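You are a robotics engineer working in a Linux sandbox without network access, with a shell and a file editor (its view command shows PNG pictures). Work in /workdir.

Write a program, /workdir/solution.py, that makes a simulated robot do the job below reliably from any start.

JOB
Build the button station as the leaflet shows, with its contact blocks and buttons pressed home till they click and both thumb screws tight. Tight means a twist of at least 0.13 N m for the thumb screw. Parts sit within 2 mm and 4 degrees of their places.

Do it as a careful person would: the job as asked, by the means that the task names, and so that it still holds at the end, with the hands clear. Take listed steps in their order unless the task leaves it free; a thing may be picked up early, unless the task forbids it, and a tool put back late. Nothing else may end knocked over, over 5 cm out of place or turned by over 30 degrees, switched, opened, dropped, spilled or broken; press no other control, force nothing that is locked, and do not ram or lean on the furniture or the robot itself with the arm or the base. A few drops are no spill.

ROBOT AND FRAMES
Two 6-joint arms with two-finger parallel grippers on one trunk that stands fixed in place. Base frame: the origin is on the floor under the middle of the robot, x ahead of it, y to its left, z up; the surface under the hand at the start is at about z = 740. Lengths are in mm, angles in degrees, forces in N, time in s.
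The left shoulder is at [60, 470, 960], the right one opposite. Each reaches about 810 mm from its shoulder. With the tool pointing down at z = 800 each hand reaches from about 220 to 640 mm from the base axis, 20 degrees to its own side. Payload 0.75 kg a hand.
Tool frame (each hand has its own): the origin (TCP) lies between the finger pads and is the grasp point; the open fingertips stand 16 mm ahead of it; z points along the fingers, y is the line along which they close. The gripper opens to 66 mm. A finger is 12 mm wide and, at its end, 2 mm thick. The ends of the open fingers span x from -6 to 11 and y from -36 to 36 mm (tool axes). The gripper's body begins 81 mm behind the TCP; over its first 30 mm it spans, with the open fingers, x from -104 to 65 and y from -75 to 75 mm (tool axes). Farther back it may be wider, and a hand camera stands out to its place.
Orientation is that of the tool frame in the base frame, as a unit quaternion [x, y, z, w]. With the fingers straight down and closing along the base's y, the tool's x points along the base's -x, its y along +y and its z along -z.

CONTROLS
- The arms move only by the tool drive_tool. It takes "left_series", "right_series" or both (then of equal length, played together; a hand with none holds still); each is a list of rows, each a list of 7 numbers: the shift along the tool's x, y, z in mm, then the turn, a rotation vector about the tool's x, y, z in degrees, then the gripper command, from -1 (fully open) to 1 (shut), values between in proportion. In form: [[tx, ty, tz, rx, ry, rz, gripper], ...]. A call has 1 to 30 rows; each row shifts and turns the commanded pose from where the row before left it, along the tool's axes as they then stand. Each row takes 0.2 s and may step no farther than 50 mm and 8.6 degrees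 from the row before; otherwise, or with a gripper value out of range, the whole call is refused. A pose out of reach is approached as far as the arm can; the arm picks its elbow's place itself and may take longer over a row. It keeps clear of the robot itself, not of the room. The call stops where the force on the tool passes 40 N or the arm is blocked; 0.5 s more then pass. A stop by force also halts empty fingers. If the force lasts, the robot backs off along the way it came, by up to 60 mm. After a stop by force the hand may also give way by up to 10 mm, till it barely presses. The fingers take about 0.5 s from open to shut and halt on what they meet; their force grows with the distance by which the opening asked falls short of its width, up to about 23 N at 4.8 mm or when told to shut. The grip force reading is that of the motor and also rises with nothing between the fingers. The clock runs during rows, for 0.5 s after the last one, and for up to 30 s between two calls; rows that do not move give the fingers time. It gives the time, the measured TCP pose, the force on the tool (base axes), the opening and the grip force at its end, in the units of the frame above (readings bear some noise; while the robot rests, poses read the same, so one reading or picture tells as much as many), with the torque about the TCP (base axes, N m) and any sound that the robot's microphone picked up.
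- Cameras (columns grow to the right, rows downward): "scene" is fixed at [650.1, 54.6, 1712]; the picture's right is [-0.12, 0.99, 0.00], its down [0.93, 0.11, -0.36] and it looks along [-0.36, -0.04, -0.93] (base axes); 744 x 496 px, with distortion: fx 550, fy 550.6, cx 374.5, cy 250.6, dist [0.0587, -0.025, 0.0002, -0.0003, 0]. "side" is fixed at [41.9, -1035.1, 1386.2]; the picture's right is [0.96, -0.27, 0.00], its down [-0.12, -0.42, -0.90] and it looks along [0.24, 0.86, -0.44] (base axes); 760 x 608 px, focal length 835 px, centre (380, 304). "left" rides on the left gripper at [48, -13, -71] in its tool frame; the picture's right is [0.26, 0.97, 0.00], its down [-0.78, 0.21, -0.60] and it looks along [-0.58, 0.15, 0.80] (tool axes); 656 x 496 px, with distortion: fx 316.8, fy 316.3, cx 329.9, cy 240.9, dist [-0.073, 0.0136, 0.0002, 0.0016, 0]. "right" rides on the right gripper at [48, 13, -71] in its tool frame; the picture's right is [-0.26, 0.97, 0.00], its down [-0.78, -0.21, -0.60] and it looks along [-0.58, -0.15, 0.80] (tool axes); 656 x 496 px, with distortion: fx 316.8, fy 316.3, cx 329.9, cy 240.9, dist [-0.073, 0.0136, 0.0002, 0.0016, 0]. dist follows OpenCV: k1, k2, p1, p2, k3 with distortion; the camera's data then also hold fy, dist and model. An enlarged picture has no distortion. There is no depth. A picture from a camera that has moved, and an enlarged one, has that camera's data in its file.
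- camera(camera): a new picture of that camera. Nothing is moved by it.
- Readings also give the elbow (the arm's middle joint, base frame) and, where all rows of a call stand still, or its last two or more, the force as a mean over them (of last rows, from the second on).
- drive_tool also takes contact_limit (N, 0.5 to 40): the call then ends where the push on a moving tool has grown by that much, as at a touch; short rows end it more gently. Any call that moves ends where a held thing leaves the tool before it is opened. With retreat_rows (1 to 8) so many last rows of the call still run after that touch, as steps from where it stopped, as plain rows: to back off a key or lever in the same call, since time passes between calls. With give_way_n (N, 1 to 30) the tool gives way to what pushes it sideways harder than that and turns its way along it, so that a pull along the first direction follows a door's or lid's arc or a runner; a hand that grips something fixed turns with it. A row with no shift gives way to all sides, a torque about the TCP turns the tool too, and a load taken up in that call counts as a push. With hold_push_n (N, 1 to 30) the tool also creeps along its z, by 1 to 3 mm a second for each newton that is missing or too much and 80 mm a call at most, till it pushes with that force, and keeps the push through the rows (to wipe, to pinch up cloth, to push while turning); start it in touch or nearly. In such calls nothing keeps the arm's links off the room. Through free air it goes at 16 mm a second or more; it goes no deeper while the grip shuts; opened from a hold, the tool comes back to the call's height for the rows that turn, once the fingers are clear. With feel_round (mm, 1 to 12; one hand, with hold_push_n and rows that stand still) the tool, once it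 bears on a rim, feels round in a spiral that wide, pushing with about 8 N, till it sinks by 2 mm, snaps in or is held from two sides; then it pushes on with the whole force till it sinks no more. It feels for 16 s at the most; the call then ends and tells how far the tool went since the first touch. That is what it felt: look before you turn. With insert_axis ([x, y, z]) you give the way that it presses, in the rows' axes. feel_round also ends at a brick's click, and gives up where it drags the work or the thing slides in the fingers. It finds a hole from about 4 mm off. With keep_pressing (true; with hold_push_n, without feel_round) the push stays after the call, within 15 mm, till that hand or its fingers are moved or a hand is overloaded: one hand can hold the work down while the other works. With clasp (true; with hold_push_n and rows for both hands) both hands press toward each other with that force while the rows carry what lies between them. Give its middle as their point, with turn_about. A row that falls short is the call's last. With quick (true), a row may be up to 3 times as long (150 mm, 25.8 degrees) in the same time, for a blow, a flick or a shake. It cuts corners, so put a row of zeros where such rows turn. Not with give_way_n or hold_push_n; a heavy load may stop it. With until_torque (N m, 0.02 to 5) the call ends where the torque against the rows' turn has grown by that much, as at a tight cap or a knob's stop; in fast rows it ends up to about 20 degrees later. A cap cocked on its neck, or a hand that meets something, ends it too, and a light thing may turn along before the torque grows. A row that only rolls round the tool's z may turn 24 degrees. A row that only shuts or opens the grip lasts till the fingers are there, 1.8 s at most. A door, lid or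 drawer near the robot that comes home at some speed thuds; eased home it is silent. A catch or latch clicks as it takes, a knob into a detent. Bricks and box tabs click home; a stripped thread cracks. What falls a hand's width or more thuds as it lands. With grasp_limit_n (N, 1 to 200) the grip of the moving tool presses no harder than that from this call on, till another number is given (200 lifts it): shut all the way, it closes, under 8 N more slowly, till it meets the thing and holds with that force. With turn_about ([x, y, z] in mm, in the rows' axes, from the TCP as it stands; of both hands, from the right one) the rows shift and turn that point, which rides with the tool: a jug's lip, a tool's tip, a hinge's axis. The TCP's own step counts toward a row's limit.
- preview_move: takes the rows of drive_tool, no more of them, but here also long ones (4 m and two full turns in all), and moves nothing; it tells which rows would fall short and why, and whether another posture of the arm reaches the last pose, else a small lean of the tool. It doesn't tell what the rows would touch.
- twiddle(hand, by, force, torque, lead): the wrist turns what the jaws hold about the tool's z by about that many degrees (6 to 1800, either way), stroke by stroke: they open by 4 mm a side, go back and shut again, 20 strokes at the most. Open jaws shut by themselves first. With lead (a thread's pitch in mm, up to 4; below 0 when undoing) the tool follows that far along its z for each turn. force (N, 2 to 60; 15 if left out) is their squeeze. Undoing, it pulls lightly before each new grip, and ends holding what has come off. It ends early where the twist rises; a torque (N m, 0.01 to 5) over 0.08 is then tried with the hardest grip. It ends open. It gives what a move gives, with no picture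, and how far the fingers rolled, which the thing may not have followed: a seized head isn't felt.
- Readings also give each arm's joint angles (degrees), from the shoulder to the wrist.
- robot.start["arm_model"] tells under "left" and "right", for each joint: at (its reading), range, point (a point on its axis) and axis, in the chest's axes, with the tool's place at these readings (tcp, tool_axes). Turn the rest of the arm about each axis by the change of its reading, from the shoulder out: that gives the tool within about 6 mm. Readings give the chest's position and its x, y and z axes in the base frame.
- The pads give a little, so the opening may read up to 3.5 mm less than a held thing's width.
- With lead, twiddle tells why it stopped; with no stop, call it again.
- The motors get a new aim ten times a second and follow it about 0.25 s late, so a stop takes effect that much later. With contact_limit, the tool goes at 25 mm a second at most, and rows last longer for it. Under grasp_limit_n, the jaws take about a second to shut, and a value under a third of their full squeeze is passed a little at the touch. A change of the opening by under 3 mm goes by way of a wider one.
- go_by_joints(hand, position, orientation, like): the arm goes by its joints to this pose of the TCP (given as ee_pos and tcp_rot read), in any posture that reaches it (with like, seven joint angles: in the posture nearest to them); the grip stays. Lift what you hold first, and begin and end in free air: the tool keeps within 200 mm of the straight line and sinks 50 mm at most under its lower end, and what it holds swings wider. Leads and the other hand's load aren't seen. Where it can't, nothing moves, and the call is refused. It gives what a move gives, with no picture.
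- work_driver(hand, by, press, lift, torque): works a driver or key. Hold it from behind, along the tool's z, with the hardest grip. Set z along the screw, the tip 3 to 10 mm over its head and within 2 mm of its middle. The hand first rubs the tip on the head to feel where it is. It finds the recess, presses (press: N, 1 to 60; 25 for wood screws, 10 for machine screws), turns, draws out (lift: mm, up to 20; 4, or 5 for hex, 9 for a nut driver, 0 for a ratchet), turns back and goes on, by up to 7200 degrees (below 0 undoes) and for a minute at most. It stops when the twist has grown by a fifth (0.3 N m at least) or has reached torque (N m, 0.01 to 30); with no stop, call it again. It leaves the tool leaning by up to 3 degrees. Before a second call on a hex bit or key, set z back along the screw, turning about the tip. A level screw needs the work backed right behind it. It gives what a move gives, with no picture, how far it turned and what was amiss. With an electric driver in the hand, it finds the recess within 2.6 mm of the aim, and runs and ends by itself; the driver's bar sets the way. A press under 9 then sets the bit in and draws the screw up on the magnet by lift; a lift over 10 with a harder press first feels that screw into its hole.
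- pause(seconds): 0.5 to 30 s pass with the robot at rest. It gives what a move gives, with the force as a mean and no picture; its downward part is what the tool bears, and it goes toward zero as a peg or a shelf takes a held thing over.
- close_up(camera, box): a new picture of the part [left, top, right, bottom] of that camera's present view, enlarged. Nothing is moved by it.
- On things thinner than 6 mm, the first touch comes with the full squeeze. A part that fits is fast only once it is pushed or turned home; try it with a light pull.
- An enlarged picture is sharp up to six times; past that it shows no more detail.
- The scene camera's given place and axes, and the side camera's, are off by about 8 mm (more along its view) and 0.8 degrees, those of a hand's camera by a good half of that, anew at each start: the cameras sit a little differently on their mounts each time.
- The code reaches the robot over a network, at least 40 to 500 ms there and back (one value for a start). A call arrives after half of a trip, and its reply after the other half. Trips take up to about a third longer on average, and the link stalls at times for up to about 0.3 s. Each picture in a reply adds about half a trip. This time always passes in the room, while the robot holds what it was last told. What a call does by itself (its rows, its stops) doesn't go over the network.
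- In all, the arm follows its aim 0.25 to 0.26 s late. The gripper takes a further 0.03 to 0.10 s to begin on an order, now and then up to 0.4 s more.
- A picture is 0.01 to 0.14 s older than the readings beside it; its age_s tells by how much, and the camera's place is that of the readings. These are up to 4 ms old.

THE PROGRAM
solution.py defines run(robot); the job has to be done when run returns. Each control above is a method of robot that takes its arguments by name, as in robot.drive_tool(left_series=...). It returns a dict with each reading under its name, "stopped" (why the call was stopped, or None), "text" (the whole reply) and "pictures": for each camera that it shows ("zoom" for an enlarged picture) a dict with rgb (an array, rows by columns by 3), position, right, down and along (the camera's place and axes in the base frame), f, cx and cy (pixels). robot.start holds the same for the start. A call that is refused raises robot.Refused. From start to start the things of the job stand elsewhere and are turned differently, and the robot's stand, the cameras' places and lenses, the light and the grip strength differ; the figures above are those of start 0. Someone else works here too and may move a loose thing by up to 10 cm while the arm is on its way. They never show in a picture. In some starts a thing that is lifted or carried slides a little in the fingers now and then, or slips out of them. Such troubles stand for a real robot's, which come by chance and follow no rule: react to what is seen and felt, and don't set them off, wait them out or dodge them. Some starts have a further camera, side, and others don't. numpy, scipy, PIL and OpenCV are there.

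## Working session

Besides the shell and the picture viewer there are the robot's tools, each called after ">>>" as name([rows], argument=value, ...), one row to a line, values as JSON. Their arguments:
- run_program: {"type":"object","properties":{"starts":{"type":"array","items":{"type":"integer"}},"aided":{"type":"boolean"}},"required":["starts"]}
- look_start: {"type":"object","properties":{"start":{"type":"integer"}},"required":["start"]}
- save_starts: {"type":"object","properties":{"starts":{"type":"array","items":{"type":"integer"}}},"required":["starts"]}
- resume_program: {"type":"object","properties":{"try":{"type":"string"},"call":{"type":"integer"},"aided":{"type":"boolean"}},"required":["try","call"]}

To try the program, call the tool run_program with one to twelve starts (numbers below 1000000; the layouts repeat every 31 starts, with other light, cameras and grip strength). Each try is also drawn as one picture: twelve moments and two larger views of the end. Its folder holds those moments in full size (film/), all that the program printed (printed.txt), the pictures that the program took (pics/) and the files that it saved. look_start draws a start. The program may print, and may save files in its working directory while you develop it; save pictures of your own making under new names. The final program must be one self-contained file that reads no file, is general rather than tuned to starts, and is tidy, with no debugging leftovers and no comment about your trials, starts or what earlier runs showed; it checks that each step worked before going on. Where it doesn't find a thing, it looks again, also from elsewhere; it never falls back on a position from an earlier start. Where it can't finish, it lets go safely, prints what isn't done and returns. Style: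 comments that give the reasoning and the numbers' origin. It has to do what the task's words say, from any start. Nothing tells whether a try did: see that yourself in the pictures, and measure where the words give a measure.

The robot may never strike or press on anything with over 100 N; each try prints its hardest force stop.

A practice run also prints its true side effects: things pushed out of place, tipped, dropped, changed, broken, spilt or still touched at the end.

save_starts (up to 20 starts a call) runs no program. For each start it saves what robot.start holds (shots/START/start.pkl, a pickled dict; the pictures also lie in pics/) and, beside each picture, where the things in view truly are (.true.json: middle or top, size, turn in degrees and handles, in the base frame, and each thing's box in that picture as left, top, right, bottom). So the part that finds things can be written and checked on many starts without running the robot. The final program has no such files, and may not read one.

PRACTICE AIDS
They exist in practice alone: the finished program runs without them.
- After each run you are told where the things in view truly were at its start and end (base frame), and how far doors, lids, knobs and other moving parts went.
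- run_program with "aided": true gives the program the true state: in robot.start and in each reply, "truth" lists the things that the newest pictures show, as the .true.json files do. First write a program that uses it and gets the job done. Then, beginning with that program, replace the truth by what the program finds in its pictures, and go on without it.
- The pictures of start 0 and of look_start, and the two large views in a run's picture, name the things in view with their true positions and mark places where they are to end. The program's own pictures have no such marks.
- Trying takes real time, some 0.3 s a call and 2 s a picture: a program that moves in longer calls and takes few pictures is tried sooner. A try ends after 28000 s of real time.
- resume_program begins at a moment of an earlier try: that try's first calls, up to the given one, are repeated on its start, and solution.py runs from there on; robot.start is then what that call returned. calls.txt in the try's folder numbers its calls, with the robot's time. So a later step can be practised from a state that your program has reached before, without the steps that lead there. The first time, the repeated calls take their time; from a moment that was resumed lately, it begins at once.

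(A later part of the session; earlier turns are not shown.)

```bash
cd /workdir; cat src/i_job.py
```

```text
# ----------------------------------------------------------------------------------------------
# The job
# ----------------------------------------------------------------------------------------------

# How a part goes into its place, corner first: the corner of its lower edge (x, y), how far that
# is tipped down (degrees, along x and y), how far it is held back from its wall at first (mm),
# how deep the part goes (mm), and the force that presses it home (N). Blocks click at about 8 N.
# The cover goes over a rim and not into one, so its corner is held outward.
ENTRY = {BLOCK: ((17, 8.9), (3, 6), (2.6, 3.5), POCKET_TOP - FLOOR, 16),
         BUTTON: ((0, 10.8), (0, 6), (0, 1.5), 14, 16),
         MUSHROOM: ((0, 10.8), (0, 6), (0, 1.5), 14, 16),
         COVER: ((29, 116), (4, 0.7), (-2.5, -2.5), RIM - LEDGE, 6)}
# A screw's tip stands this high when the thread takes, and this high when its collar is down.
STANDING, SEATED, PITCH = 14.0, 10.1, 0.8
STROKE = 320.0      # degrees; the last joint has 350
TIGHT = 0.16        # N m: the 0.13 that is asked for, and a margin for the reading


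class Job:
    def __init__(self, robot):
        self.robot, self.world = robot, World(robot)
        self.arms = {side: Arm(self.world, side) for side in SIDE}
        self.failed = {part: [] for part in self.world.parts}       # moves that went wrong
        self.misses, self.keep_free = 0, None

    def use(self, side):
        """One arm works at a time, while the other is parked."""
        for other in self.arms.values():
            if other.side != side:
                other.park()
        return self.arms.get(side)

    def prepare(self):
        """Find the board, and from it how each arm's readings and camera are off."""
        world, start = self.world, self.robot.start["pictures"]
        self.use(None)
        for _ in range(3):
            scene = world.shoot("scene")
            if world.find_board(scene):
                break
        else:
            raise Trouble("the kit's board was not found")
        world.table_edge = world.x[0] + TABLE_EDGE
        world.balance(scene)
        world.find_leaflet(scene)
        # One fixed camera cannot tell its own shift from the board's as well as it seems to.
        world.P = np.diag(World.DOUBT ** 2)
        for side in SIDE:
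            self.calibrate(self.use(side), world.develop(side, start[side]))
        self.use(None)
        scene = world.shoot("scene")
        world.learn(scene, search=True)
        world.table_edge = world.x[0] + TABLE_EDGE
        world.find_leaflet(scene)
        self.survey(scene)

    def calibrate(self, arm, picture):
        """Fit the fingers and the board in pictures from postures as unlike as can be."""
        world, used = self.world, []
        for _ in range(7):
            world.balance(picture)
            world.learn(picture, search=not used, fingers=True)
            if world.learn(picture, search=True):
                used.append(picture.q)
                world.balance(picture)
            if len(used) == 4:
                return
            spots = apply(world.board(), [[-30, y * SIDE[arm.side], BOARD_Z] for y in (-20, -120)])
            poses = np.concatenate([arm.viewpoints(spot, 250) for spot in spots])
            poses = poses[poses[:, 2, 3] > BOARD_Z + 110]
            unlike = (arm.joints(poses)[:, None] - (used + [picture.q])) * [1, 1, 1, 1.5, 1, 0.4]
            arm.travel(poses[norm(unlike, axis=2).min(1).argmax()])
            picture = world.shoot(arm.side)
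        raise Trouble(f"the {arm.side} hand's camera does not make out the board")

    def scene_tiles(self, scene):
        """Enlarged pictures, 300 mm high, that cover the board and the table round it."""
        for x in (-100, 115):
            for y in (-120, 120, -360, 360):
                centre = apply(inv(scene.pose) @ self.world.board(), [x, y, BOARD_Z])
                half = scene.f * 150 / centre[2] * scene.size / scene.size[1]
                uv = np.clip(scene.project(centre), half, scene.size - half)
                yield self.world.shoot("scene", np.r_[uv - half, uv + half])

    def survey(self, scene=None):
        """Find all loose parts anew, from the fixed camera."""
        world = self.world
        self.use(None)
        if scene is None:
            scene = world.shoot("scene")
            if not world.learn(scene):
                world.find_board(scene)
            world.find_leaflet(scene)
        wanted = [p for p in world.parts if p.seat is None]
        for part in wanted:
            part.pose, part.checked = None, False
        share_out(world, [scene], [p for p in wanted if p.kind is COVER])
        share_out(world, self.scene_tiles(scene), [p for p in wanted if p.kind is not COVER])

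    def sweep(self, parts):
        """Look for parts that the fixed camera does not show, with the hands' cameras."""
        world = self.world
        for side, x, y in ((side, x, y) for y in (70, 270) for side in SIDE for x in (-100, 110)):
            missing = [p for p in parts if p.pose is None]
            if not missing:
                break
            arm = self.use(side)
            arm.opening = OPEN
            poses = arm.viewpoints(apply(world.board(), [x, -y * SIDE[side], BOARD_Z]), 240)
            if len(poses):
                arm.travel(poses[norm(arm.joints(poses) - arm.q, axis=1).argmin()])
                share_out(world, [arm.look()], missing)

    # -- Taking a part ---------------------------------------------------------------------------

    def examine(self, part, move):
        """Look at the part from close by, with the hand that is to take it."""
        world, arm, kind = self.world, self.use(move.side), part.kind
        arm.opening = OPEN
        things, point = world.fixed() + world.loose(but=part), part.centre
        for view in arm.overlook(part, move.take)[:2]:
            arm.travel(view)
            picture = arm.look()
            found = identify(world, picture, point, [kind], things, 14, (part.colour, part.pose))
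            found = [f for f in found if f.plain and f.support > 0.33]
            mine = [f for f in found if f.colour == part.colour and f.score > found[0].score - 15]
            self.log_found(part, found)
            if mine:
                part.pose, part.checked = kind.likest(mine[0].pose, part.pose), True
                return
            # Seen from afar, two colours may have been mixed up.
            for other in world.parts if found else []:
                if (other.kind, other.colour, other.seat is None) == (kind, found[0].colour, True):
                    part.pose, other.pose, other.checked = other.pose, found[0].pose, True
                    return
            # It may have rolled or been moved, and show elsewhere in the picture.
            before, part.pose = part.pose, None
            share_out(world, [picture], [part])
            if part.pose is not None and norm(part.centre - point) > 10:
                return
            part.pose = before
        part.pose = None
        raise Trouble(f"the {part.name} is not where it was")

    def take(self, part, move):
        arm = self.use(move.side)
        arm.opening, part.checked = min(move.width + PLAY, OPEN), False
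        arm.travel(shift(42 * Z) @ move.take)
        if any(arm.creep(shift(height * Z) @ move.take) for height in (26, 10, 0)):
            raise Trouble(f"the hand met something on its way to the {part.name}")
        tool = arm.tool
        self.log_take(untwist(inv(move.take) @ tool))
        arm.grip(0)
        # The pads give, so the opening reads a little less than the width.
        if not max(move.width - 4, 1.2) < arm.gap < move.width + 3:
            raise Trouble(f"the jaws did not close on the {part.name} as they should")
        # The closing jaws have centred the part and turned it square to them.
        hold = inv(part.kind.likest(part.pose, move.take @ inv(move.grasp))) @ tool
        line, pads = move.grasp[:3, 1], apply(hold, PADS)
        pads -= line * ((pads - apply(move.grasp, PADS)) @ line)
        arm.hold = pose(align(hold[:3, 1], line) @ hold[:3, :3], pads) @ shift(-PADS)
        arm.part, arm.held_gap, part.pose = part, arm.gap, None

    def inspect(self, arm):
        """A picture that tells both where the hand is and how the part sits in it."""
        world, part = self.world, arm.part
        picture = arm.look()
        pads, held = inv(world.mount(arm.side)) @ shift(PADS), shift(-PADS) @ inv(arm.hold)
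        behind = world.backdrop(picture, world.fixed() + world.loose())

        def fitted(doubt):
            return Fit([picture], lambda x: [[(part.meshes, pads @ twist(x * doubt) @ held)] + behind],
                       6, spacing=5, tolerance=22)

        # Most likely it sits as it did. But it may have slid or pivoted, or have been caught askew.
        fit = fitted([0.5, 0.3, 0.5, 0.4, 0.7, 0.7]).refine((6, 4, 3))
        for doubt, enough in (([3.5, 0.3, 3.5, 0.7, 8, 1.5], 1), ([5, 1, 5, 7, 18, 9], 0.5)):
            if fit.support < enough:
                other = fitted(doubt).search().refine((10, 6, 4, 3))
                fit = other if other.support > 1.2 * fit.support else fit
        self.last = fit
        picture.shows_part = fit.support > 0.25
        if picture.shows_part:
            arm.hold = inv(world.mount(arm.side) @ fit.place(fit.x)[0][0][1])
        return picture

    def held_at(self, arm):
        """The held part's pose in the station's frame, by a picture."""
        picture = self.inspect(arm)
        if not picture.shows_part:
            raise Trouble(f"the {arm.part.name} does not show between the fingers")
        return inv(self.world.station()) @ picture.tool @ inv(arm.hold)

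    def measure(self, arm, part, seat):
        """The pose in the station's frame of a part that has been let go about there."""
        world = self.world
        part.pose, part.seat = world.station() @ seat, None
        picture = arm.look()
        part.pose = world.station() @ seat
        patch = patch_round(world, picture, part.centre, part.kind.radius + 6, world.fixed() + world.loose(but=part))
        found = Sighting(patch, part.kind, part.colour, part.pose).refine(2, 1.9)
        self.last = found.fit
        self.log_measure(part, seat, found)
        if found.support < 0.3:
            part.pose = None
            raise Trouble(f"the {part.name} is not where it was put")
        part.pose = found.pose
        return inv(world.station()) @ found.pose, picture

    # -- Putting a part down or in ---------------------------------------------------------------

    def line_up(self, arm, sight, tolerance, slack=(6, 4.5)):
        """Correct the hand by pictures. sight() gives the tool's pose, the pose that it should have
        and the point of it that matters most. slack: by how much it may stay too high and too low.

        Gives the turn and shift from where the tool is to where the joints' readings put it.
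        """
        for tries in range(10):
            tool, wanted, point = sight()
            error = arm.tool @ inv(tool)
            change = arm.toward(error @ wanted, point, arm.q) - arm.q
            rates = arm.rates(arm.q, point)[:3]
            # The shoulder cannot make small steps, and a little more or less height is harmless.
            change[1] *= not -slack[0] < rates[2, 1] * change[1] < slack[1]
            miss = norm(rates @ change)
            self.log_aim(apply(wanted, point) - apply(tool, point), np.r_[miss, change])
            if miss < tolerance + 0.12 * tries:
                return error
            # The wrist stops within about 0.7 mm by chance, so half of a small miss is not to be chased.
            if arm.run_up(arm.q + change * (0.6 if miss < 2 else 1), point):
                break
        raise Trouble(f"the {arm.side} hand could not be lined up")

    def aim(self, arm, goal, point, tolerance):
        """Line the held part up with the pose goal(); `point` of it matters most."""
        part, planned = arm.part, arm.hold @ shift(PADS)

        def sight():
            picture = self.inspect(arm)
            if not (picture.placed and picture.shows_part):
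                raise Trouble(f"the picture does not show both the {part.name} and its place")
            slid = untwist(inv(planned) @ arm.hold @ shift(PADS))
            if norm(slid[:3]) > 5 or norm(slid[3:]) > 10:
                raise Trouble(f"the {part.name} has slid in the jaws")
            wanted = part.kind.likest(goal(), picture.tool @ inv(arm.hold))
            return picture.tool, wanted @ arm.hold, apply(inv(arm.hold), point)

        return self.line_up(arm, sight, tolerance)

    def release(self, arm):
        """Open a little and rise straight up."""
        arm.relax()
        arm.part = None
        arm.grip(arm.gap + PLAY + 1)
        if arm.rise(45):
            raise Trouble(f"the {arm.side} hand did not come clear")
        # The board is light and gives a little whenever something on it is pushed.
        self.world.loosen(World.BOARD, [1, 1, 0.2])
        self.world.loosen(World.BASE, [0.3, 0.3, 0.15])

    def set_down(self, arm, goal):
        part, planned = arm.part, arm.hold
        arm.travel(shift(25 * Z) @ goal @ planned)
        tool = self.inspect(arm).tool
        error = arm.tool @ inv(tool)
        # The hand keeps to the pose that was found free, however the part has turned in it.
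        lying = goal @ planned @ inv(arm.hold)
        drop = apply(lying, part.kind.points)[:, 2].min() - apply(goal, part.kind.points)[:, 2].min()
        tool = error @ shift(-min(drop, 3) * Z) @ goal @ planned
        arm.bear([(shift(8 * Z) @ tool, 0 * Z), (tool, -2 * Z)], PADS)
        part.pose = shift(-drop * Z) @ lying
        self.release(arm)

    def enter(self, arm, seat):
        """Put the held part into its place in the station.

        The fits are within tenths of a millimetre, finer than the arm can aim; and as it gives
        way sideways at 0.1 N/mm, it cannot slide a part round in search of a hole either. So the
        part is tipped till one corner dips in anywhere, pushed to that corner's walls and righted.
        """
        world, part = self.world, arm.part
        corner, tilt, back, depth, press = ENTRY[part.kind]
        # Tipped toward the shoulder, the hand has less far to reach.
        signs = np.sign(apply(inv(world.station() @ seat), shoulder(arm.side)))[:2]
        corner, tilt, back = (np.r_[signs * v, 0] for v in (corner, tilt, back))

        def at(height, held_back, tipped):
            return (world.station() @ seat @ shift(corner - held_back * back + height * Z)
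                    @ turn(tipped * np.cross(Z, tilt)) @ shift(-corner))

        # It is lined up just above the base's rim, or the cover.
        hover = max(depth, RIM - seat[2, 3]) + 7
        arm.travel(at(hover + 14, 1, 1) @ arm.hold)
        error = self.aim(arm, lambda: at(hover, 1, 1), corner, 0.9)
        push = (world.station() @ seat)[:3, :3] @ np.sign(back)
        steps = [(at(depth - 1.6, 1, 1), -3 * Z), (at(depth - 2.5, 0, 1), 2 * push - 3 * Z),
                 (at(depth - 3, 0, 1), 2.5 * push - 3 * Z), (at(depth - 4.5, 0, 0), 1.5 * push - 5 * Z),
                 (at(0, 0, 0), -6 * Z), (at(0, 0, 0), -press * Z)]
        arm.bear([(error @ T @ arm.hold, force) for T, force in steps], apply(inv(arm.hold), corner))
        clicked = "snap" in arm.heard
        self.log_enter(arm, seat)
        if not clicked and (inv(seat) @ self.held_at(arm))[2, 3] > 0.7 * depth:
            raise Trouble(f"the {part.name} has missed its place")
        self.release(arm)
        for _ in range(3):
            if clicked:
                break
            off = apply(inv(seat) @ self.measure(arm, part, seat)[0], part.kind.points) - part.kind.points
            if part.kind is COVER:
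                clicked = off[:, 2].max() < 3
            if part.kind is COVER or off[:, 2].max() > depth - 1:
                break
            clicked = self.press_home(arm, part, seat)
        if not clicked:
            raise Trouble(f"the {part.name} has not gone home")
        part.pose, part.seat, part.done = None, seat, True

    def press_home(self, arm, part, seat):
        """Press on the part's top with shut fingers. True if it clicks, or is all the way down."""
        tip = np.array([PADS[0], 0, 16])
        top = apply(self.world.station() @ seat, part.kind.points[:, 2].max() * Z)
        tool = pose(align(arm.tool[:3, 2], -Z) @ arm.tool[:3, :3], top) @ shift(-tip)
        tool = tool if strain(arm.joints(tool)) < 3 else pose(arm.tool[:3, :3], top) @ shift(-tip)
        arm.grip(0)
        arm.creep(shift(12 * Z) @ tool, tip)
        arm.run_up(arm.toward(shift(6 * Z) @ tool, tip, arm.q), tip)
        arm.bear([(tool, -4 * Z), (tool, -22 * Z)], tip)
        clicked = "snap" in arm.heard
        arm.relax()
        arm.rise(30)
        arm.grip(OPEN)
        return clicked or (inv(seat) @ self.measure(arm, part, seat)[0])[2, 3] < 0.8

    def stand(self, arm, seat):
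        """Put the held screw through the cover and let it drop into its insert."""
        world, part = self.world, arm.part

        def at(height):
            return world.station() @ shift((height - seat[2, 3]) * Z) @ seat

        # The last bit is by the shoulder alone, as the wrist would leap; so the tip waits on that arc.
        arm.travel(at(COVER_TOP + 22) @ arm.hold)
        arc = arm.rates(arm.q, apply(inv(arm.hold), 0 * Z))[:3, 1]
        error = self.aim(arm, lambda: shift(arc * 8 / arc[2]) @ at(COVER_TOP), 0 * Z, 0.5)
        tip = apply(inv(arm.hold), 0 * Z)
        above = apply(inv(error @ at(COVER_TOP)) @ arm.tool, tip)[2]
        q = arm.q - (above + 3) / arc[2] * np.eye(6)[1]
        arm.follow([q, arm.toward(error @ at(COVER_TOP - 8) @ arm.hold, tip, q)], 5)
        reached = self.held_at(arm)
        self.log_stand(reached)
        if reached[2, 3] > COVER_TOP - 3.5 or norm(reached[:2, 3] - seat[:2, 3]) > 3:
            raise Trouble(f"the {part.name} has missed its hole")
        arm.creep(error @ at(seat[2, 3]) @ arm.hold, apply(inv(arm.hold), 0 * Z))
        part.seat = shift([0, seat[1, 3], STANDING])
        self.release(arm)

    def tighten(self, screw):
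        """Turn a standing screw home in strokes of the last joint, with the hand upright over it."""
        world, y = self.world, screw.seat[1, 3]
        head = apply(world.station(), [0, y, 0])
        arm = self.use(min(SIDE, key=lambda side: norm(shoulder(side) - head)))
        tip, wide = 16 * Z, 19.5 + PLAY + 1

        def over(point, R):
            """The fingertips reach 2 mm short of the head's underside; a stretched arm leans."""
            T = pose(align(R[:, 2], -Z) @ R, [*point[:2], BOARD_Z + screw.seat[2, 3] + 48])
            lean = unit(np.cross(Z, shoulder(arm.side) - point))
            return next((S for S in (nudge(T, np.r_[0, 0, 0, a * lean]) @ shift(-tip) for a in range(8))
                         if arm.joints(S)[2] > 25), T)

        def sight():
            seen, picture = self.measure(arm, screw, screw.seat)
            if seen[2, 3] > STANDING + 4:
                raise Trouble(f"the {screw.name} does not stand in its insert")
            centre, screw.pose, screw.seat = screw.centre, None, shift([0, y, seen[2, 3]])
            return picture.tool, over(centre, picture.tool[:3, :3]), 12 * Z

        def shut():
            arm.grip(0)
            if not 16 < arm.gap < 22:
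                raise Trouble(f"the jaws did not close on the head of the {screw.name}")

        def proof():
            """The highest twist before the pads slip; 18 degrees take them just past that."""
            shut()
            highest = max(arm.roll(3) for _ in range(6))
            arm.grip(wide)
            arm.roll(-18)
            self.log_twist(highest)
            return highest

        # The last joint starts in the middle of its range.
        q = arm.joints(over(head, rot(180 * Y))) * [1, 1, 1, 1, 1, 0]
        arm.opening = 45
        arm.travel(shift(30 * Z) @ over(head, forward(arm.side, q + arm.offsets)[:3, :3]))
        tool = sight()[1]
        if arm.creep(shift(12 * Z) @ tool) or arm.creep(tool):
            raise Trouble(f"the hand met something on its way to the {screw.name}")
        for _ in range(14):
            self.line_up(arm, sight, 1.0, (2.5, 3.5))
            arm.opening = wide
            arm.roll(-STROKE / 2)
            shut()
            # Jaws that turn on round a tight head roll off it, so only the first turns are quick.
            turned = np.clip((screw.seat[2, 3] - SEATED - 0.8) / PITCH * 360, 20, STROKE)
            felt = arm.roll(turned)
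            while turned < STROKE and felt < 0.09 and arm.gap > 17:
                felt, turned = arm.roll(20), turned + 20
            arm.grip(wide)
            arm.roll(STROKE / 2 - turned)
            self.log_twist(felt, turned)
            if felt >= 0.09 and screw.seat[2, 3] < SEATED + 1.8 and proof() > TIGHT and proof() > TIGHT:
                screw.seat, screw.done = shift([0, y, SEATED]), True
                return self.release(arm)
        raise Trouble(f"the {screw.name} does not come tight")

    # -- The whole -------------------------------------------------------------------------------

    def seat(self, part):
        """Where a part is to be let go, in the station's frame."""
        if part.kind is COVER:
            return shift(LEDGE * Z)
        if part.kind is not SCREW:
            return shift([0, SLOT_Y[part.colour], FLOOR if part.kind is BLOCK else COVER_TOP - 14])
        taken = [s.seat[1, 3] for s in self.world.screws if s.seat is not None]
        where = self.holder.tool if part.pose is None else part.pose
        near = (inv(self.world.station()) @ where)[1, 3]
        return shift([0, min((y for y in SCREW_Y if y not in taken), key=lambda y: abs(y - near)), 20])

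    @property
    def holder(self):
        return next((arm for arm in self.arms.values() if arm.part), None)

    def choose(self, parts):
        """The part that is easiest to take; or another that is in its way and is worth moving."""
        def effort(part):
            planner = Planner(self.world, part)
            costs, tools = planner.start(self.failed[part])
            costs = costs + planner.costs
            return costs.min(), tools.reshape(-1, 4, 4)[costs.argmin()]

        efforts = {part: effort(part)[0] - part.checked * 3 for part in parts}
        part = chosen = min(efforts, key=efforts.get)
        least = efforts[part]
        for other in self.world.parts if least > 2 * TRANSFER_COST else []:
            if other not in parts and other.pose is not None and norm(other.centre - part.centre) < 250:
                kept, other.pose = other.pose, None
                (eased, tool), other.pose = effort(part), kept
                eased += effort(other)[0] + TRANSFER_COST - other.checked * 3
                if eased < least:
                    hand = apply(tool, np.vstack([BODY, both_fingers(np.vstack([TIP, HEEL]), OPEN)]))
                    chosen, least, self.keep_free = other, eased, hand[hand[:, 2] < BOARD_Z + 75]
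        return chosen

    def advance(self, parts):
        """Do the one thing that comes next, whatever has happened so far."""
        world, arm = self.world, self.holder
        standing = [p for p in parts if p.seat is not None]
        if standing and not arm:
            return self.tighten(standing[0])
        if not arm and any(p.pose is None for p in parts):
            self.survey()
            self.sweep(parts)
            parts = [p for p in parts if p.pose is not None]
            if not parts:
                raise Trouble("a part is nowhere to be seen")
        part = arm.part if arm else self.choose(parts)
        seat = self.seat(part)
        # A hold that has failed again and again is given up, and the part taken anew.
        aside = self.keep_free if part not in parts else [0 * Z] if arm and self.misses > 3 else None
        move = Planner(world, part, arm).next_move(world.station() @ seat, self.failed[part], aside)
        self.log_move(part, move)
        if move is None and arm:
            return self.let_go(arm)
        if move is None:
            part.pose = None
            raise Trouble(f"no way was found to take the {part.name}")
        if not arm:
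            if not part.checked:
                return self.examine(part, move)
            self.failed[part].append(move)
            self.take(part, move)
            arm, self.misses = self.holder, 0
        self.misses += 1
        if move.final:
            seat = part.kind.likest(seat, inv(world.station()) @ move.goal)
            (self.stand if part.kind is SCREW else self.enter)(arm, seat)
        else:
            self.set_down(arm, move.goal)
        self.failed[part] = []

    def let_go(self, arm):
        """Lay the held part, as it hangs, on the nearest level place that has room for it."""
        part = arm.part
        hanging = arm.tool @ inv(arm.hold)
        goals = [part.kind.resting(hanging[:3, :3], spot[:2], spot[2]) for spot, _ in Terrain(self.world).spots()]
        costs = Planner(self.world, part).cost(arm.side, shift(6 * Z) @ np.array(goals) @ arm.hold,
                                               np.full(len(goals), arm.gap))
        if np.isfinite(costs.min()):
            return self.set_down(arm, goals[costs.argmin()])
        self.release(arm)

    def recover(self):
        """Get each hand clear of whatever it was at, and its command in step with its joints."""
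        for arm in self.arms.values():
            for step in (arm.relax, lambda: arm.grip(0 if arm.part else max(arm.gap + PLAY, 30)),
                         lambda: arm.rise(np.clip(BOARD_Z + 130 - arm.tool[2, 3], 5, 50)),
                         lambda: arm.jump(arm.q)):
                if not arm.parked:
                    with suppress(Trouble):
                        step()

    def build(self):
        """The leaflet's steps in their order; within a step the parts go in as they come."""
        world = self.world
        self.prepare()
        for parts in (world.blocks, [world.cover], world.screws, world.buttons):
            troubles = 0
            for _ in range(30 * len(parts)):
                try:
                    self.advance([p for p in parts if not p.done])
                except Trouble as trouble:
                    self.log_trouble(trouble)
                    troubles += 1
                    self.recover()
                if all(p.done for p in parts) or troubles > 10 + 3 * len(parts):
                    break
            if not all(p.done for p in parts):
                raise Trouble("too much went wrong")

    def finish(self):
        if self.holder:
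            with suppress(Trouble):
                self.let_go(self.holder)
        for arm in self.arms.values():
            with suppress(Trouble):
                arm.park()


def run(robot):
    job = Job(robot)
    try:
        job.build()
    except Trouble as trouble:
        print(f"Given up: {trouble}.")
        job.recover()
    job.finish()
    left = [part.name for part in job.world.parts if not part.done]
    print(f"Not done: {', '.join(left)}." if left else "The button station is built.")
```

```bash
cd /workdir; cat src/e_world.py src/f_find.py
```

```text
# ----------------------------------------------------------------------------------------------
# What is known of the room: where the board, the cameras and the hands truly are, and the parts
# ----------------------------------------------------------------------------------------------

class Part:
    def __init__(self, name, kind, colour):
        self.name, self.kind, self.colour = name, kind, colour
        self.meshes = kind.meshes[colour]
        self.pose = None        # where it lies loose, if that is known
        self.checked = False    # whether that pose comes from a close look
        self.seat = None        # its pose in the station's frame, once it is there
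        self.done = False

    @property
    def centre(self):
        return apply(self.pose, self.kind.centre)


class World:
    """The arms' readings are off by a fixed angle at each joint, the cameras sit askew and the
    board lies loose. All of that is one state x with covariance P, which every picture of the
    board narrows, as in a Kalman filter."""

    BOARD, BASE, SCENE = slice(0, 3), slice(3, 6), slice(6, 12)
    JOINTS = {"left": slice(12, 18), "right": slice(24, 30)}
    MOUNT = {"left": slice(18, 24), "right": slice(30, 36)}
    # Standard deviations at the start. The base has under a millimetre of play in its cleats.
    ARM_DOUBT = [1.0, 0.35, 0.35, 2.4, 1.5, 2.6, 3.8, 3.8, 3.8, 0.35, 0.35, 0.35]
    DOUBT = np.r_[15, 15, 1.5, 0.4, 0.4, 0.2, 6, 6, 6, 0.6, 0.6, 0.6, ARM_DOUBT, ARM_DOUBT]
    JITTER = np.array([0.25, 0.25, 0.25, 0.06, 0.06, 0.06])     # of a hand's camera, each picture

    def __init__(self, robot):
        self.robot, self.gains, self.gaps = robot, {}, {}
        self.x, self.P = np.zeros(36), np.diag(self.DOUBT ** 2)
        self.leaflet = self.table_edge = None
        self.blocks = [Part(f"{c} contact block", BLOCK, c) for c in SLOT_Y]
        self.cover = Part("cover", COVER, "cover")
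        self.screws = [Part(f"{n} thumb screw", SCREW, "black") for n in ("first", "second")]
        self.buttons = [Part(f"{c} button", MUSHROOM if c == "red" else BUTTON, c) for c in SLOT_Y]
        self.parts = [*self.blocks, self.cover, *self.screws, *self.buttons]

    def board(self, x=None):
        v = (self.x if x is None else x)[self.BOARD]
        return pose(rot(Z * v[2]), [v[0], v[1], 0])

    def station(self, x=None):
        v = (self.x if x is None else x)[self.BASE]
        return self.board(x) @ pose(rot(Z * v[2]), STATION + [v[0], v[1], 0])

    def mount(self, side, x=None):
        return MOUNT[side] @ twist((self.x if x is None else x)[self.MOUNT[side]])

    def camera(self, picture, x):
        side = picture.camera
        if side == "scene":
            return nudge(picture.told, x[self.SCENE])
        return forward(side, picture.q + x[self.JOINTS[side]]) @ self.mount(side, x)

    def level(self, xy):
        """The height of the board or the table there."""
        local = apply(inv(self.board()), [*xy[:2], 0])
        return BOARD_Z if np.all(np.abs(local[:2]) < BOARD_HALF) else TABLE_Z

    def fixed(self, x=None):
        """The board, the base and what is built into it, as (meshes, pose)."""
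        S = self.station(x)
        return ([(BOARD, self.board(x)), (BASE, S)]
                + [(p.meshes, S @ p.seat) for p in self.parts if p.seat is not None])

    def loose(self, but=None):
        return ([(p.meshes, p.pose) for p in self.parts if p.pose is not None and p is not but]
                + [(LEAFLET, T) for T in [self.leaflet] if T is not None])

    def fingers(self, picture, x=None):
        """Both wedges and then their rear parts, in the frame of the camera that rides with them."""
        if picture.camera == "scene":
            return []
        T = inv(self.mount(picture.camera, x))
        return [(FINGERS[s][k], T @ shift(Y * s * picture.gap / 2)) for k in (0, 1) for s in (1, -1)]

    def backdrop(self, picture, things):
        C = inv(picture.pose)
        return self.fingers(picture) + [(meshes, C @ T) for meshes, T in things]

    def shoot(self, camera, box=None):
        reply = (self.robot.camera(camera=camera) if box is None
                 else self.robot.close_up(camera=camera, box=[int(v) for v in box]))
        return self.develop(camera, reply["pictures"][camera if box is None else "zoom"])

    def develop(self, camera, data):
        picture = Picture(data, self.gains.get(camera))
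        picture.camera = camera
        if camera in SIDE:
            picture.q = inverse(camera, picture.told @ inv(MOUNT[camera]))
            picture.gap = self.gaps[camera]
        picture.pose = self.camera(picture, self.x)
        return picture

    def balance(self, picture):
        """Take the camera's brightness and colour cast from the blue mat."""
        uv = picture.grid(9)
        _, paint, _ = picture.draw(self.backdrop(picture, self.fixed()), uv)
        seen = picture.at(uv, picture.raw)[paint == MATERIALS.index("mat")]
        seen = seen[(seen[:, 2] > 1.15 * seen[:, 0]) & (seen[:, 2] > 0.2)]
        if len(seen) > 60:
            self.gains[picture.camera] = np.median(seen, 0) / PAINT["mat"]
            picture.set_gain(self.gains[picture.camera])

    def loosen(self, part, doubt):
        self.P[part, part] += np.diag(np.square(doubt))

    def learn(self, picture, search=False, fingers=False, held=None):
        """Fit the state to the edges of the fixed things, or of the fingers. True if they fit."""
        jitter = self.JITTER * (0.1 if picture.camera == "scene" else 1)
        if picture.camera in SIDE and not fingers:
            # The joints' errors change a little with posture and load.
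            self.loosen(self.JOINTS[picture.camera], np.full(6, 0.03))
        L = np.linalg.cholesky(self.P)
        others = self.loose()

        def place(z):
            x = self.x + L @ z[:36]
            C = inv(self.camera(picture, x) @ twist(z[36:] * jitter))
            own = self.fingers(picture, x) + ([held] if held else [])
            room = [(meshes, C @ T) for meshes, T in self.fixed(x) + others]
            return [own + room if fingers else room + own]

        fit = Fit([picture], place, 42, 2 if fingers else len(self.fixed()), spacing=8)
        (fit.search() if search else fit).refine((12, 8, 5, 3) if search else (7, 4, 3))
        good = fit.support > 0.3 and fit.count > (60 if fingers else 130) and fit.x @ fit.x < 40
        self.last_fit = fit
        if good:
            self.x = self.x + L @ fit.x[:36]
            self.P = L @ inv(fit.information)[:36, :36] @ L.T + 1e-8 * np.eye(36)
            picture.pose = self.camera(picture, self.x) @ twist(fit.x[36:] * jitter)
        return good

    def find_board(self, picture):
        """The mat is the one large blue patch on the grey table."""
        step = 5
        x, y = np.meshgrid(np.arange(190, 800, step), np.arange(-700, 700, step))
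        uv = picture.pixel(np.stack([x, y, 0 * x + BOARD_Z], -1))
        seen, inside = picture.at(uv, picture.raw) + 0.03, picture.contains(uv)
        blue = np.log(seen[..., 2] / seen[..., 0])
        blue = np.clip(blue - np.percentile(blue[inside], 35), 0, 0.25) - 0.125
        share = cv2.blur(blue * inside, tuple((2 * BOARD_HALF / step).astype(int).tolist()),
                         borderType=cv2.BORDER_CONSTANT)
        self.x[self.BOARD] = x.flat[share.argmax()], y.flat[share.argmax()], 0
        self.loosen(self.BOARD, self.DOUBT[self.BOARD])
        self.balance(picture)
        return self.learn(picture, search=True)

    def find_leaflet(self, picture):
        """Slide and turn the leaflet behind the board till its red dots fall on red."""
        red = np.maximum(picture.rgb[..., 0] - picture.rgb[..., 1:].max(-1) - 0.08, 0)
        scale = picture.f / (picture.pose[2, 3] - TABLE_Z)
        best = np.r_[self.x[0] + 205, self.x[1], 0]
        for reach, blur in (([45, 180, 14], 7), ([8, 9, 2.5], 3)):
            tries = best + reach * np.stack(np.meshgrid(
                *(np.linspace(-1, 1, n) for n in (15, 55, 15))), -1).reshape(225, 55, 3)
            a = np.radians(tries[..., 2])
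            soft = cv2.GaussianBlur(red, (0, 0), blur * scale)
            score = sum(np.sqrt(picture.at(picture.pixel(np.stack(
                [tries[..., 0] + u * np.cos(a) - v * np.sin(a), tries[..., 1] + u * np.sin(a) + v * np.cos(a),
                 0 * a + TABLE_Z + w], -1)), soft)) for u, v, w in LEAFLET_DOTS)
            best = tries.reshape(-1, 3)[score.argmax()]
        self.leaflet = pose(rot(Z * best[2]), [best[0], best[1], TABLE_Z])


# ----------------------------------------------------------------------------------------------
# Finding parts: draw each way a part can lie, and keep what explains the picture best
# ----------------------------------------------------------------------------------------------

def tint_and_shade(seen, expected):
    """The squared difference in tint, and the logarithm of the ratio of brightness."""
    seen, expected = seen + 0.06, expected + 0.06
    a, b = seen.sum(-1, keepdims=True), expected.sum(-1, keepdims=True)
    return ((seen / a - expected / b) ** 2).sum(-1), np.log(a / b)[..., 0]


class Patch:
    """The pixels of a grid, and how badly the known things explain each of them."""

    def __init__(self, world, picture, uv, things):
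        self.picture, self.uv = picture, uv
        self.items = world.backdrop(picture, things)
        owner, self.paint, normal = picture.draw(self.items, uv)
        self.seen = picture.at(uv)
        # Nothing shows behind a finger or the leaflet, and the table's edge ends the search.
        ground = picture.on_level(uv, TABLE_Z + 10)
        self.free = (picture.contains(uv, 1) & ((owner < 0) | (owner >= len(world.fingers(picture))))
                     & (self.paint != MATERIALS.index("paper")))
        self.on_table = ground[..., 0] > world.table_edge
        tint, shade = tint_and_shade(self.seen, picture.look(self.paint, normal))
        # Table and mat are each as bright as their lighter half is hereabouts.
        plain = np.zeros_like(self.free)
        for name in ("table", "mat"):
            mine = (self.paint == MATERIALS.index(name)) & self.free & self.on_table
            if (mine & (tint < 0.05 ** 2)).sum() > 40:
                shade[mine] -= np.percentile(shade[mine & (tint < 0.05 ** 2)], 60)
            plain |= mine
        self.plain, self.tint, self.shade = plain, tint, shade
        lit = (shade / np.where(plain, 0.09, 0.22)) ** 2
        shadow = np.where(shade < 0, 2.5 + (np.minimum(shade + 0.5, 0) / 0.15) ** 2, 99)
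        self.cost = np.minimum(tint / np.where(plain, 0.025, 0.05) ** 2 + np.minimum(lit, shadow), 10)
        self.cost = np.where(self.on_table, self.cost, np.minimum(self.cost, 3))
        self.maps = {}

    def gain(self, paint, top):
        """For each pixel: how much better this paint explains it than the known things do."""
        if (paint, top) not in self.maps:
            name = MATERIALS[paint]
            expected = np.minimum(COLOURS[paint] * (1.0 if top else 0.7), 1 / self.picture.gain)
            tint, shade = tint_and_shade(self.seen, expected)
            # Metal mirrors anything; coloured plastic fades in highlights.
            spread = 0.45 if name == "steel" else 0.17 if name in ("white", "cover") and top else 0.3
            fade = 0.04 if np.ptp(COLOURS[paint]) < 0.1 else 0.075
            cost = tint / fade ** 2 + (shade / spread) ** 2 + 2 * np.log(spread / 0.12)
            self.maps[paint, top] = ((self.cost - np.minimum(cost, 10)) * self.free).astype(np.float32)
        return self.maps[paint, top]

    def layers(self, meshes, T):
        """The part alone as masks, one for each paint on its tops and on its sides."""
        owner, paint, normal = self.picture.draw([(meshes, inv(self.picture.pose) @ T)], self.uv)
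        label = np.where(owner == 0, 2 * paint + (normal @ self.picture.pose[2, :3] > 0.5), -1)
        return {divmod(int(k), 2): label == k for k in np.unique(label) if k >= 0}


class Sighting:
    """A part of some kind and colour at a pose, fitted to one picture."""

    def __init__(self, patch, kind, colour, T):
        self.patch, self.kind, self.colour, self.pose = patch, kind, colour, T
        self.score = self.support = 0.0

    @property
    def centre(self):
        return apply(self.pose, self.kind.centre)

    @property
    def plain(self):
        """Stains, lettering and shadows may have a part's colour, but not its edges."""
        return self.score > 25 and self.support > 0.24

    def refine(self, lift=0.3, tilt=0.5):
        """Fit the edges, with that much doubt about height and tilt, and weigh the evidence."""
        patch, kind, meshes = self.patch, self.kind, self.kind.meshes[self.colour]
        picture, start = patch.picture, self.pose @ shift(kind.centre)
        C, doubt = inv(picture.pose), np.array([2.5, 2.5, lift, tilt, tilt, 7])
        scale = picture.f / norm(start[:3, 3] - picture.pose[:3, 3])

        def moved(x):
            return nudge(start, x * doubt) @ shift(-kind.centre)

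        fit = Fit([picture], lambda x: [[(meshes, C @ moved(x))] + patch.items], 6,
                  spacing=max(3, 2 * scale))
        if kind is COVER and tilt < 2:
            fit.search(3, 200)
        fit.refine([max(3, int(mm * scale)) for mm in ((4, 4, 2, 1) if tilt > 2 else (3, 1.5, 1))])
        found = Sighting(patch, kind, self.colour, moved(fit.x))
        area = sum(patch.gain(*key)[mask].sum() for key, mask in patch.layers(meshes, found.pose).items())
        step = norm(patch.uv[0, 1] - patch.uv[0, 0]) / scale
        found.support, found.fit = fit.support, fit
        found.area = area * step ** 2
        found.edge = (fit.support - 0.25) * fit.count * fit.spacing / scale
        found.score = found.area / 40 + found.edge - fit.x @ fit.x / 2
        # A fit that is free to tilt always gains a little, so it has to gain clearly.
        found.score -= (6 + 0.12 * abs(found.edge)) * (tilt > 2)
        return found


def patch_round(world, picture, point, half, things):
    scale = picture.f / norm(point - picture.pose[:3, 3])
    s = np.linspace(-half, half, 91) * scale
    return Patch(world, picture, picture.pixel(point) + np.stack(np.meshgrid(s, s), -1), things)


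def placings(world, kind, uv, picture, height=None):
    """The ways in which a part seen at this pixel may lie."""
    spot = picture.on_level(uv, BOARD_Z + 12)
    local = apply(inv(world.board()), spot)[:2]
    inset = BOARD_HALF - np.abs(local)
    levels = [z for z, may in ((BOARD_Z, inset.min() > -12), (TABLE_Z, inset.min() < 8)) if may]
    turns = [rot(Z * yaw) @ rot(v) for v, period in kind.rests
             for yaw in range(0, period, 10 if kind in (SCREW, COVER) else 20)]
    ways = [(R, z) for R in turns for z in levels]
    if kind is BLOCK and -28 < inset.min() < 5:
        # A block may stand on the table with one end up on the board's edge.
        outward = np.eye(3)[inset.argmin()] * np.sign(local[inset.argmin()])
        ways += [(rot(np.cross(Z, outward) * 21) @ R, TABLE_Z) for R in turns[:27]]
    for R, z in ways:
        height = apply(kind.resting(R, spot[:2], z), kind.centre)[2]
        yield kind.resting(R, picture.on_level(uv, height)[:2], z)


def identify(world, picture, point, kinds, things, reach=14, expected=None):
    """Sightings of these kinds within reach (mm) of a point, the best first.

    expected: a colour and a pose that are worth trying in any case.
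    """
    half = max(kind.radius for kind in kinds) + reach + 3
    patch, uv = patch_round(world, picture, point, half, things), picture.pixel(point)
    n, step = int(np.ceil(reach / half * 45)), patch.uv[0, 1, 0] - patch.uv[0, 0, 0]
    guesses = []
    for kind in kinds:
        stand_in = MATERIALS.index(next(iter(kind.meshes)))
        for T in placings(world, kind, uv, picture):
            layers = patch.layers(kind.shape, T)
            if not layers:
                continue
            u, v, w, h = cv2.boundingRect(np.any(list(layers.values()), 0)[n:-n, n:-n].astype(np.uint8))
            masks = {key: m[n + v:n + v + h, n + u:n + u + w].astype(np.float32) for key, m in layers.items()}

            def slide(paint, top, mask):
                return cv2.matchTemplate(patch.gain(paint, top)[v:v + h + 2 * n, u:u + w + 2 * n],
                                         mask, cv2.TM_CCORR)

            shared = sum(slide(*key, m) for key, m in masks.items() if key[0] != stand_in)
            for colour in kind.meshes:
                total = shared + sum(slide(MATERIALS.index(colour), key[1], m)
                                     for key, m in masks.items() if key[0] == stand_in)
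                _, best, _, at = cv2.minMaxLoc(total)
                centre = apply(T, kind.centre)
                moved = picture.on_level(uv + (np.array(at) - n) * step, centre[2]) - centre
                guesses.append((best * (half / 45) ** 2, kind, colour, shift(moved) @ T))
    guesses.sort(key=lambda g: -g[0])
    # Only the best few unlike guesses are worth fitting.
    found = []
    for area, kind, colour, T in guesses:
        if len(found) == 8 or area < 0.6 * guesses[0][0] - 500:
            break
        alike = [f for f in found if (f.kind, f.colour) == (kind, colour)]
        if len(alike) < 4 and all(norm(f.pose[:3, 2] - T[:3, 2]) > 0.3 or abs(f.pose[2, 3] - T[2, 3]) > 5
                                  or not kind.round and abs(f.pose[:3, 0] @ T[:3, 0]) < 0.85 for f in alike):
            found.append(Sighting(patch, kind, colour, T))
    if expected:
        found.append(Sighting(patch, kinds[0], *expected))
    found = sorted((f.refine() for f in found), key=lambda f: -f.score)
    # A part may be propped on something, unless it stands on a round end.
    found += [f.refine(2.5, 7) for f in found[:2]
              if f.kind is not COVER and not (f.kind.round and abs(f.pose[2, 2]) > 0.99)]
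    return sorted(found, key=lambda f: -f.score)


def seeds(world, picture, things):
    """Points at which something shows that the known things do not explain, the plainest first."""
    scale = picture.f / norm(picture.on_level(picture.size / 2, TABLE_Z) - picture.pose[:3, 3])
    uv = picture.grid(max(2.0, 2.2 * scale))
    patch = Patch(world, picture, uv, things)
    # The light changes across a whole picture, so here brightness counts against the surroundings.
    around = cv2.medianBlur(np.clip(patch.shade * 100 + 128, 0, 255).astype(np.uint8), 31) / 100 - 1.28
    shade = patch.shade - np.where(patch.plain, around, 0)
    odd = np.minimum(patch.tint / 0.04 ** 2 + (shade / np.where(shade > 0, 0.1, 0.25)) ** 2, 8)
    odd = np.where(patch.plain, odd, np.maximum(patch.cost - 4, 0)) * patch.free * patch.on_table
    # Opening takes out lines and lettering, which are thinner than any part.
    odd = cv2.morphologyEx(odd.astype(np.float32), cv2.MORPH_OPEN, np.ones((3, 3), np.uint8))
    odd = cv2.GaussianBlur(odd, (0, 0), 3)
    peaks = (odd == cv2.dilate(odd, np.ones((11, 11), np.uint8))) & (odd > 1.5)
    return picture.on_level(uv[peaks][np.argsort(-odd[peaks])], BOARD_Z + 12)


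def find_cover(world, picture, things):
    """The cover is known by its yellow ring; wood and brass are far less yellow."""
    spot = picture.on_level(picture.size / 2, TABLE_Z)
    uv = picture.grid(max(2.0, 3 * picture.f / norm(spot - picture.pose[:3, 3])))
    patch = Patch(world, picture, uv, things)
    yellow = (patch.seen[..., :2].min(-1) - patch.seen[..., 2] > 0.35) & patch.free & patch.on_table
    yellow = cv2.GaussianBlur(yellow.astype(np.float32), (0, 0), 5)
    if yellow.max() < 0.1:
        return []
    at = uv.reshape(-1, 2)[yellow.argmax()]
    return identify(world, picture, picture.on_level(at, BOARD_Z + 35), [COVER], things, 9)


def share_out(world, pictures, parts):
    """Search the pictures for these parts, and give each the place that suits it best.

    An upturned button hides its colour, and gets the one that is left over.
    """
    things, places = world.fixed() + world.loose(), []
    kinds = list({part.kind: None for part in parts if part.kind is not COVER})
    for picture in pictures if parts else []:
        if world.cover in parts:
            places.append(find_cover(world, picture, things))
        for point in seeds(world, picture, things) if kinds else []:
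            known = [k for k, found in enumerate(places) if found and norm((found[0].centre - point)[:2]) < 22]
            margin = 22 * picture.f / norm(point - picture.pose[:3, 3])
            if any(places[k][0].support > 0.5 for k in known) or not picture.contains(picture.pixel(point), margin):
                continue
            found = [f for f in identify(world, picture, point, kinds, things) if f.plain]
            same = [f for f in places if f and found and norm((f[0].centre - found[0].centre)[:2]) < 16]
            if same:
                same[0][:] = sorted(same[0] + found, key=lambda f: -f.score)
            else:
                places.append(found)
    best = [[next((f for f in found if f.plain and (f.kind, f.colour) == (p.kind, p.colour)), None)
             for p in parts] for found in places]
    scores = np.reshape([[f.score if f else 0 for f in row] for row in best], (len(places), len(parts)))
    for i, j in zip(*linear_sum_assignment(-scores)):
        if best[i][j]:
            parts[j].pose = best[i][j].pose
```

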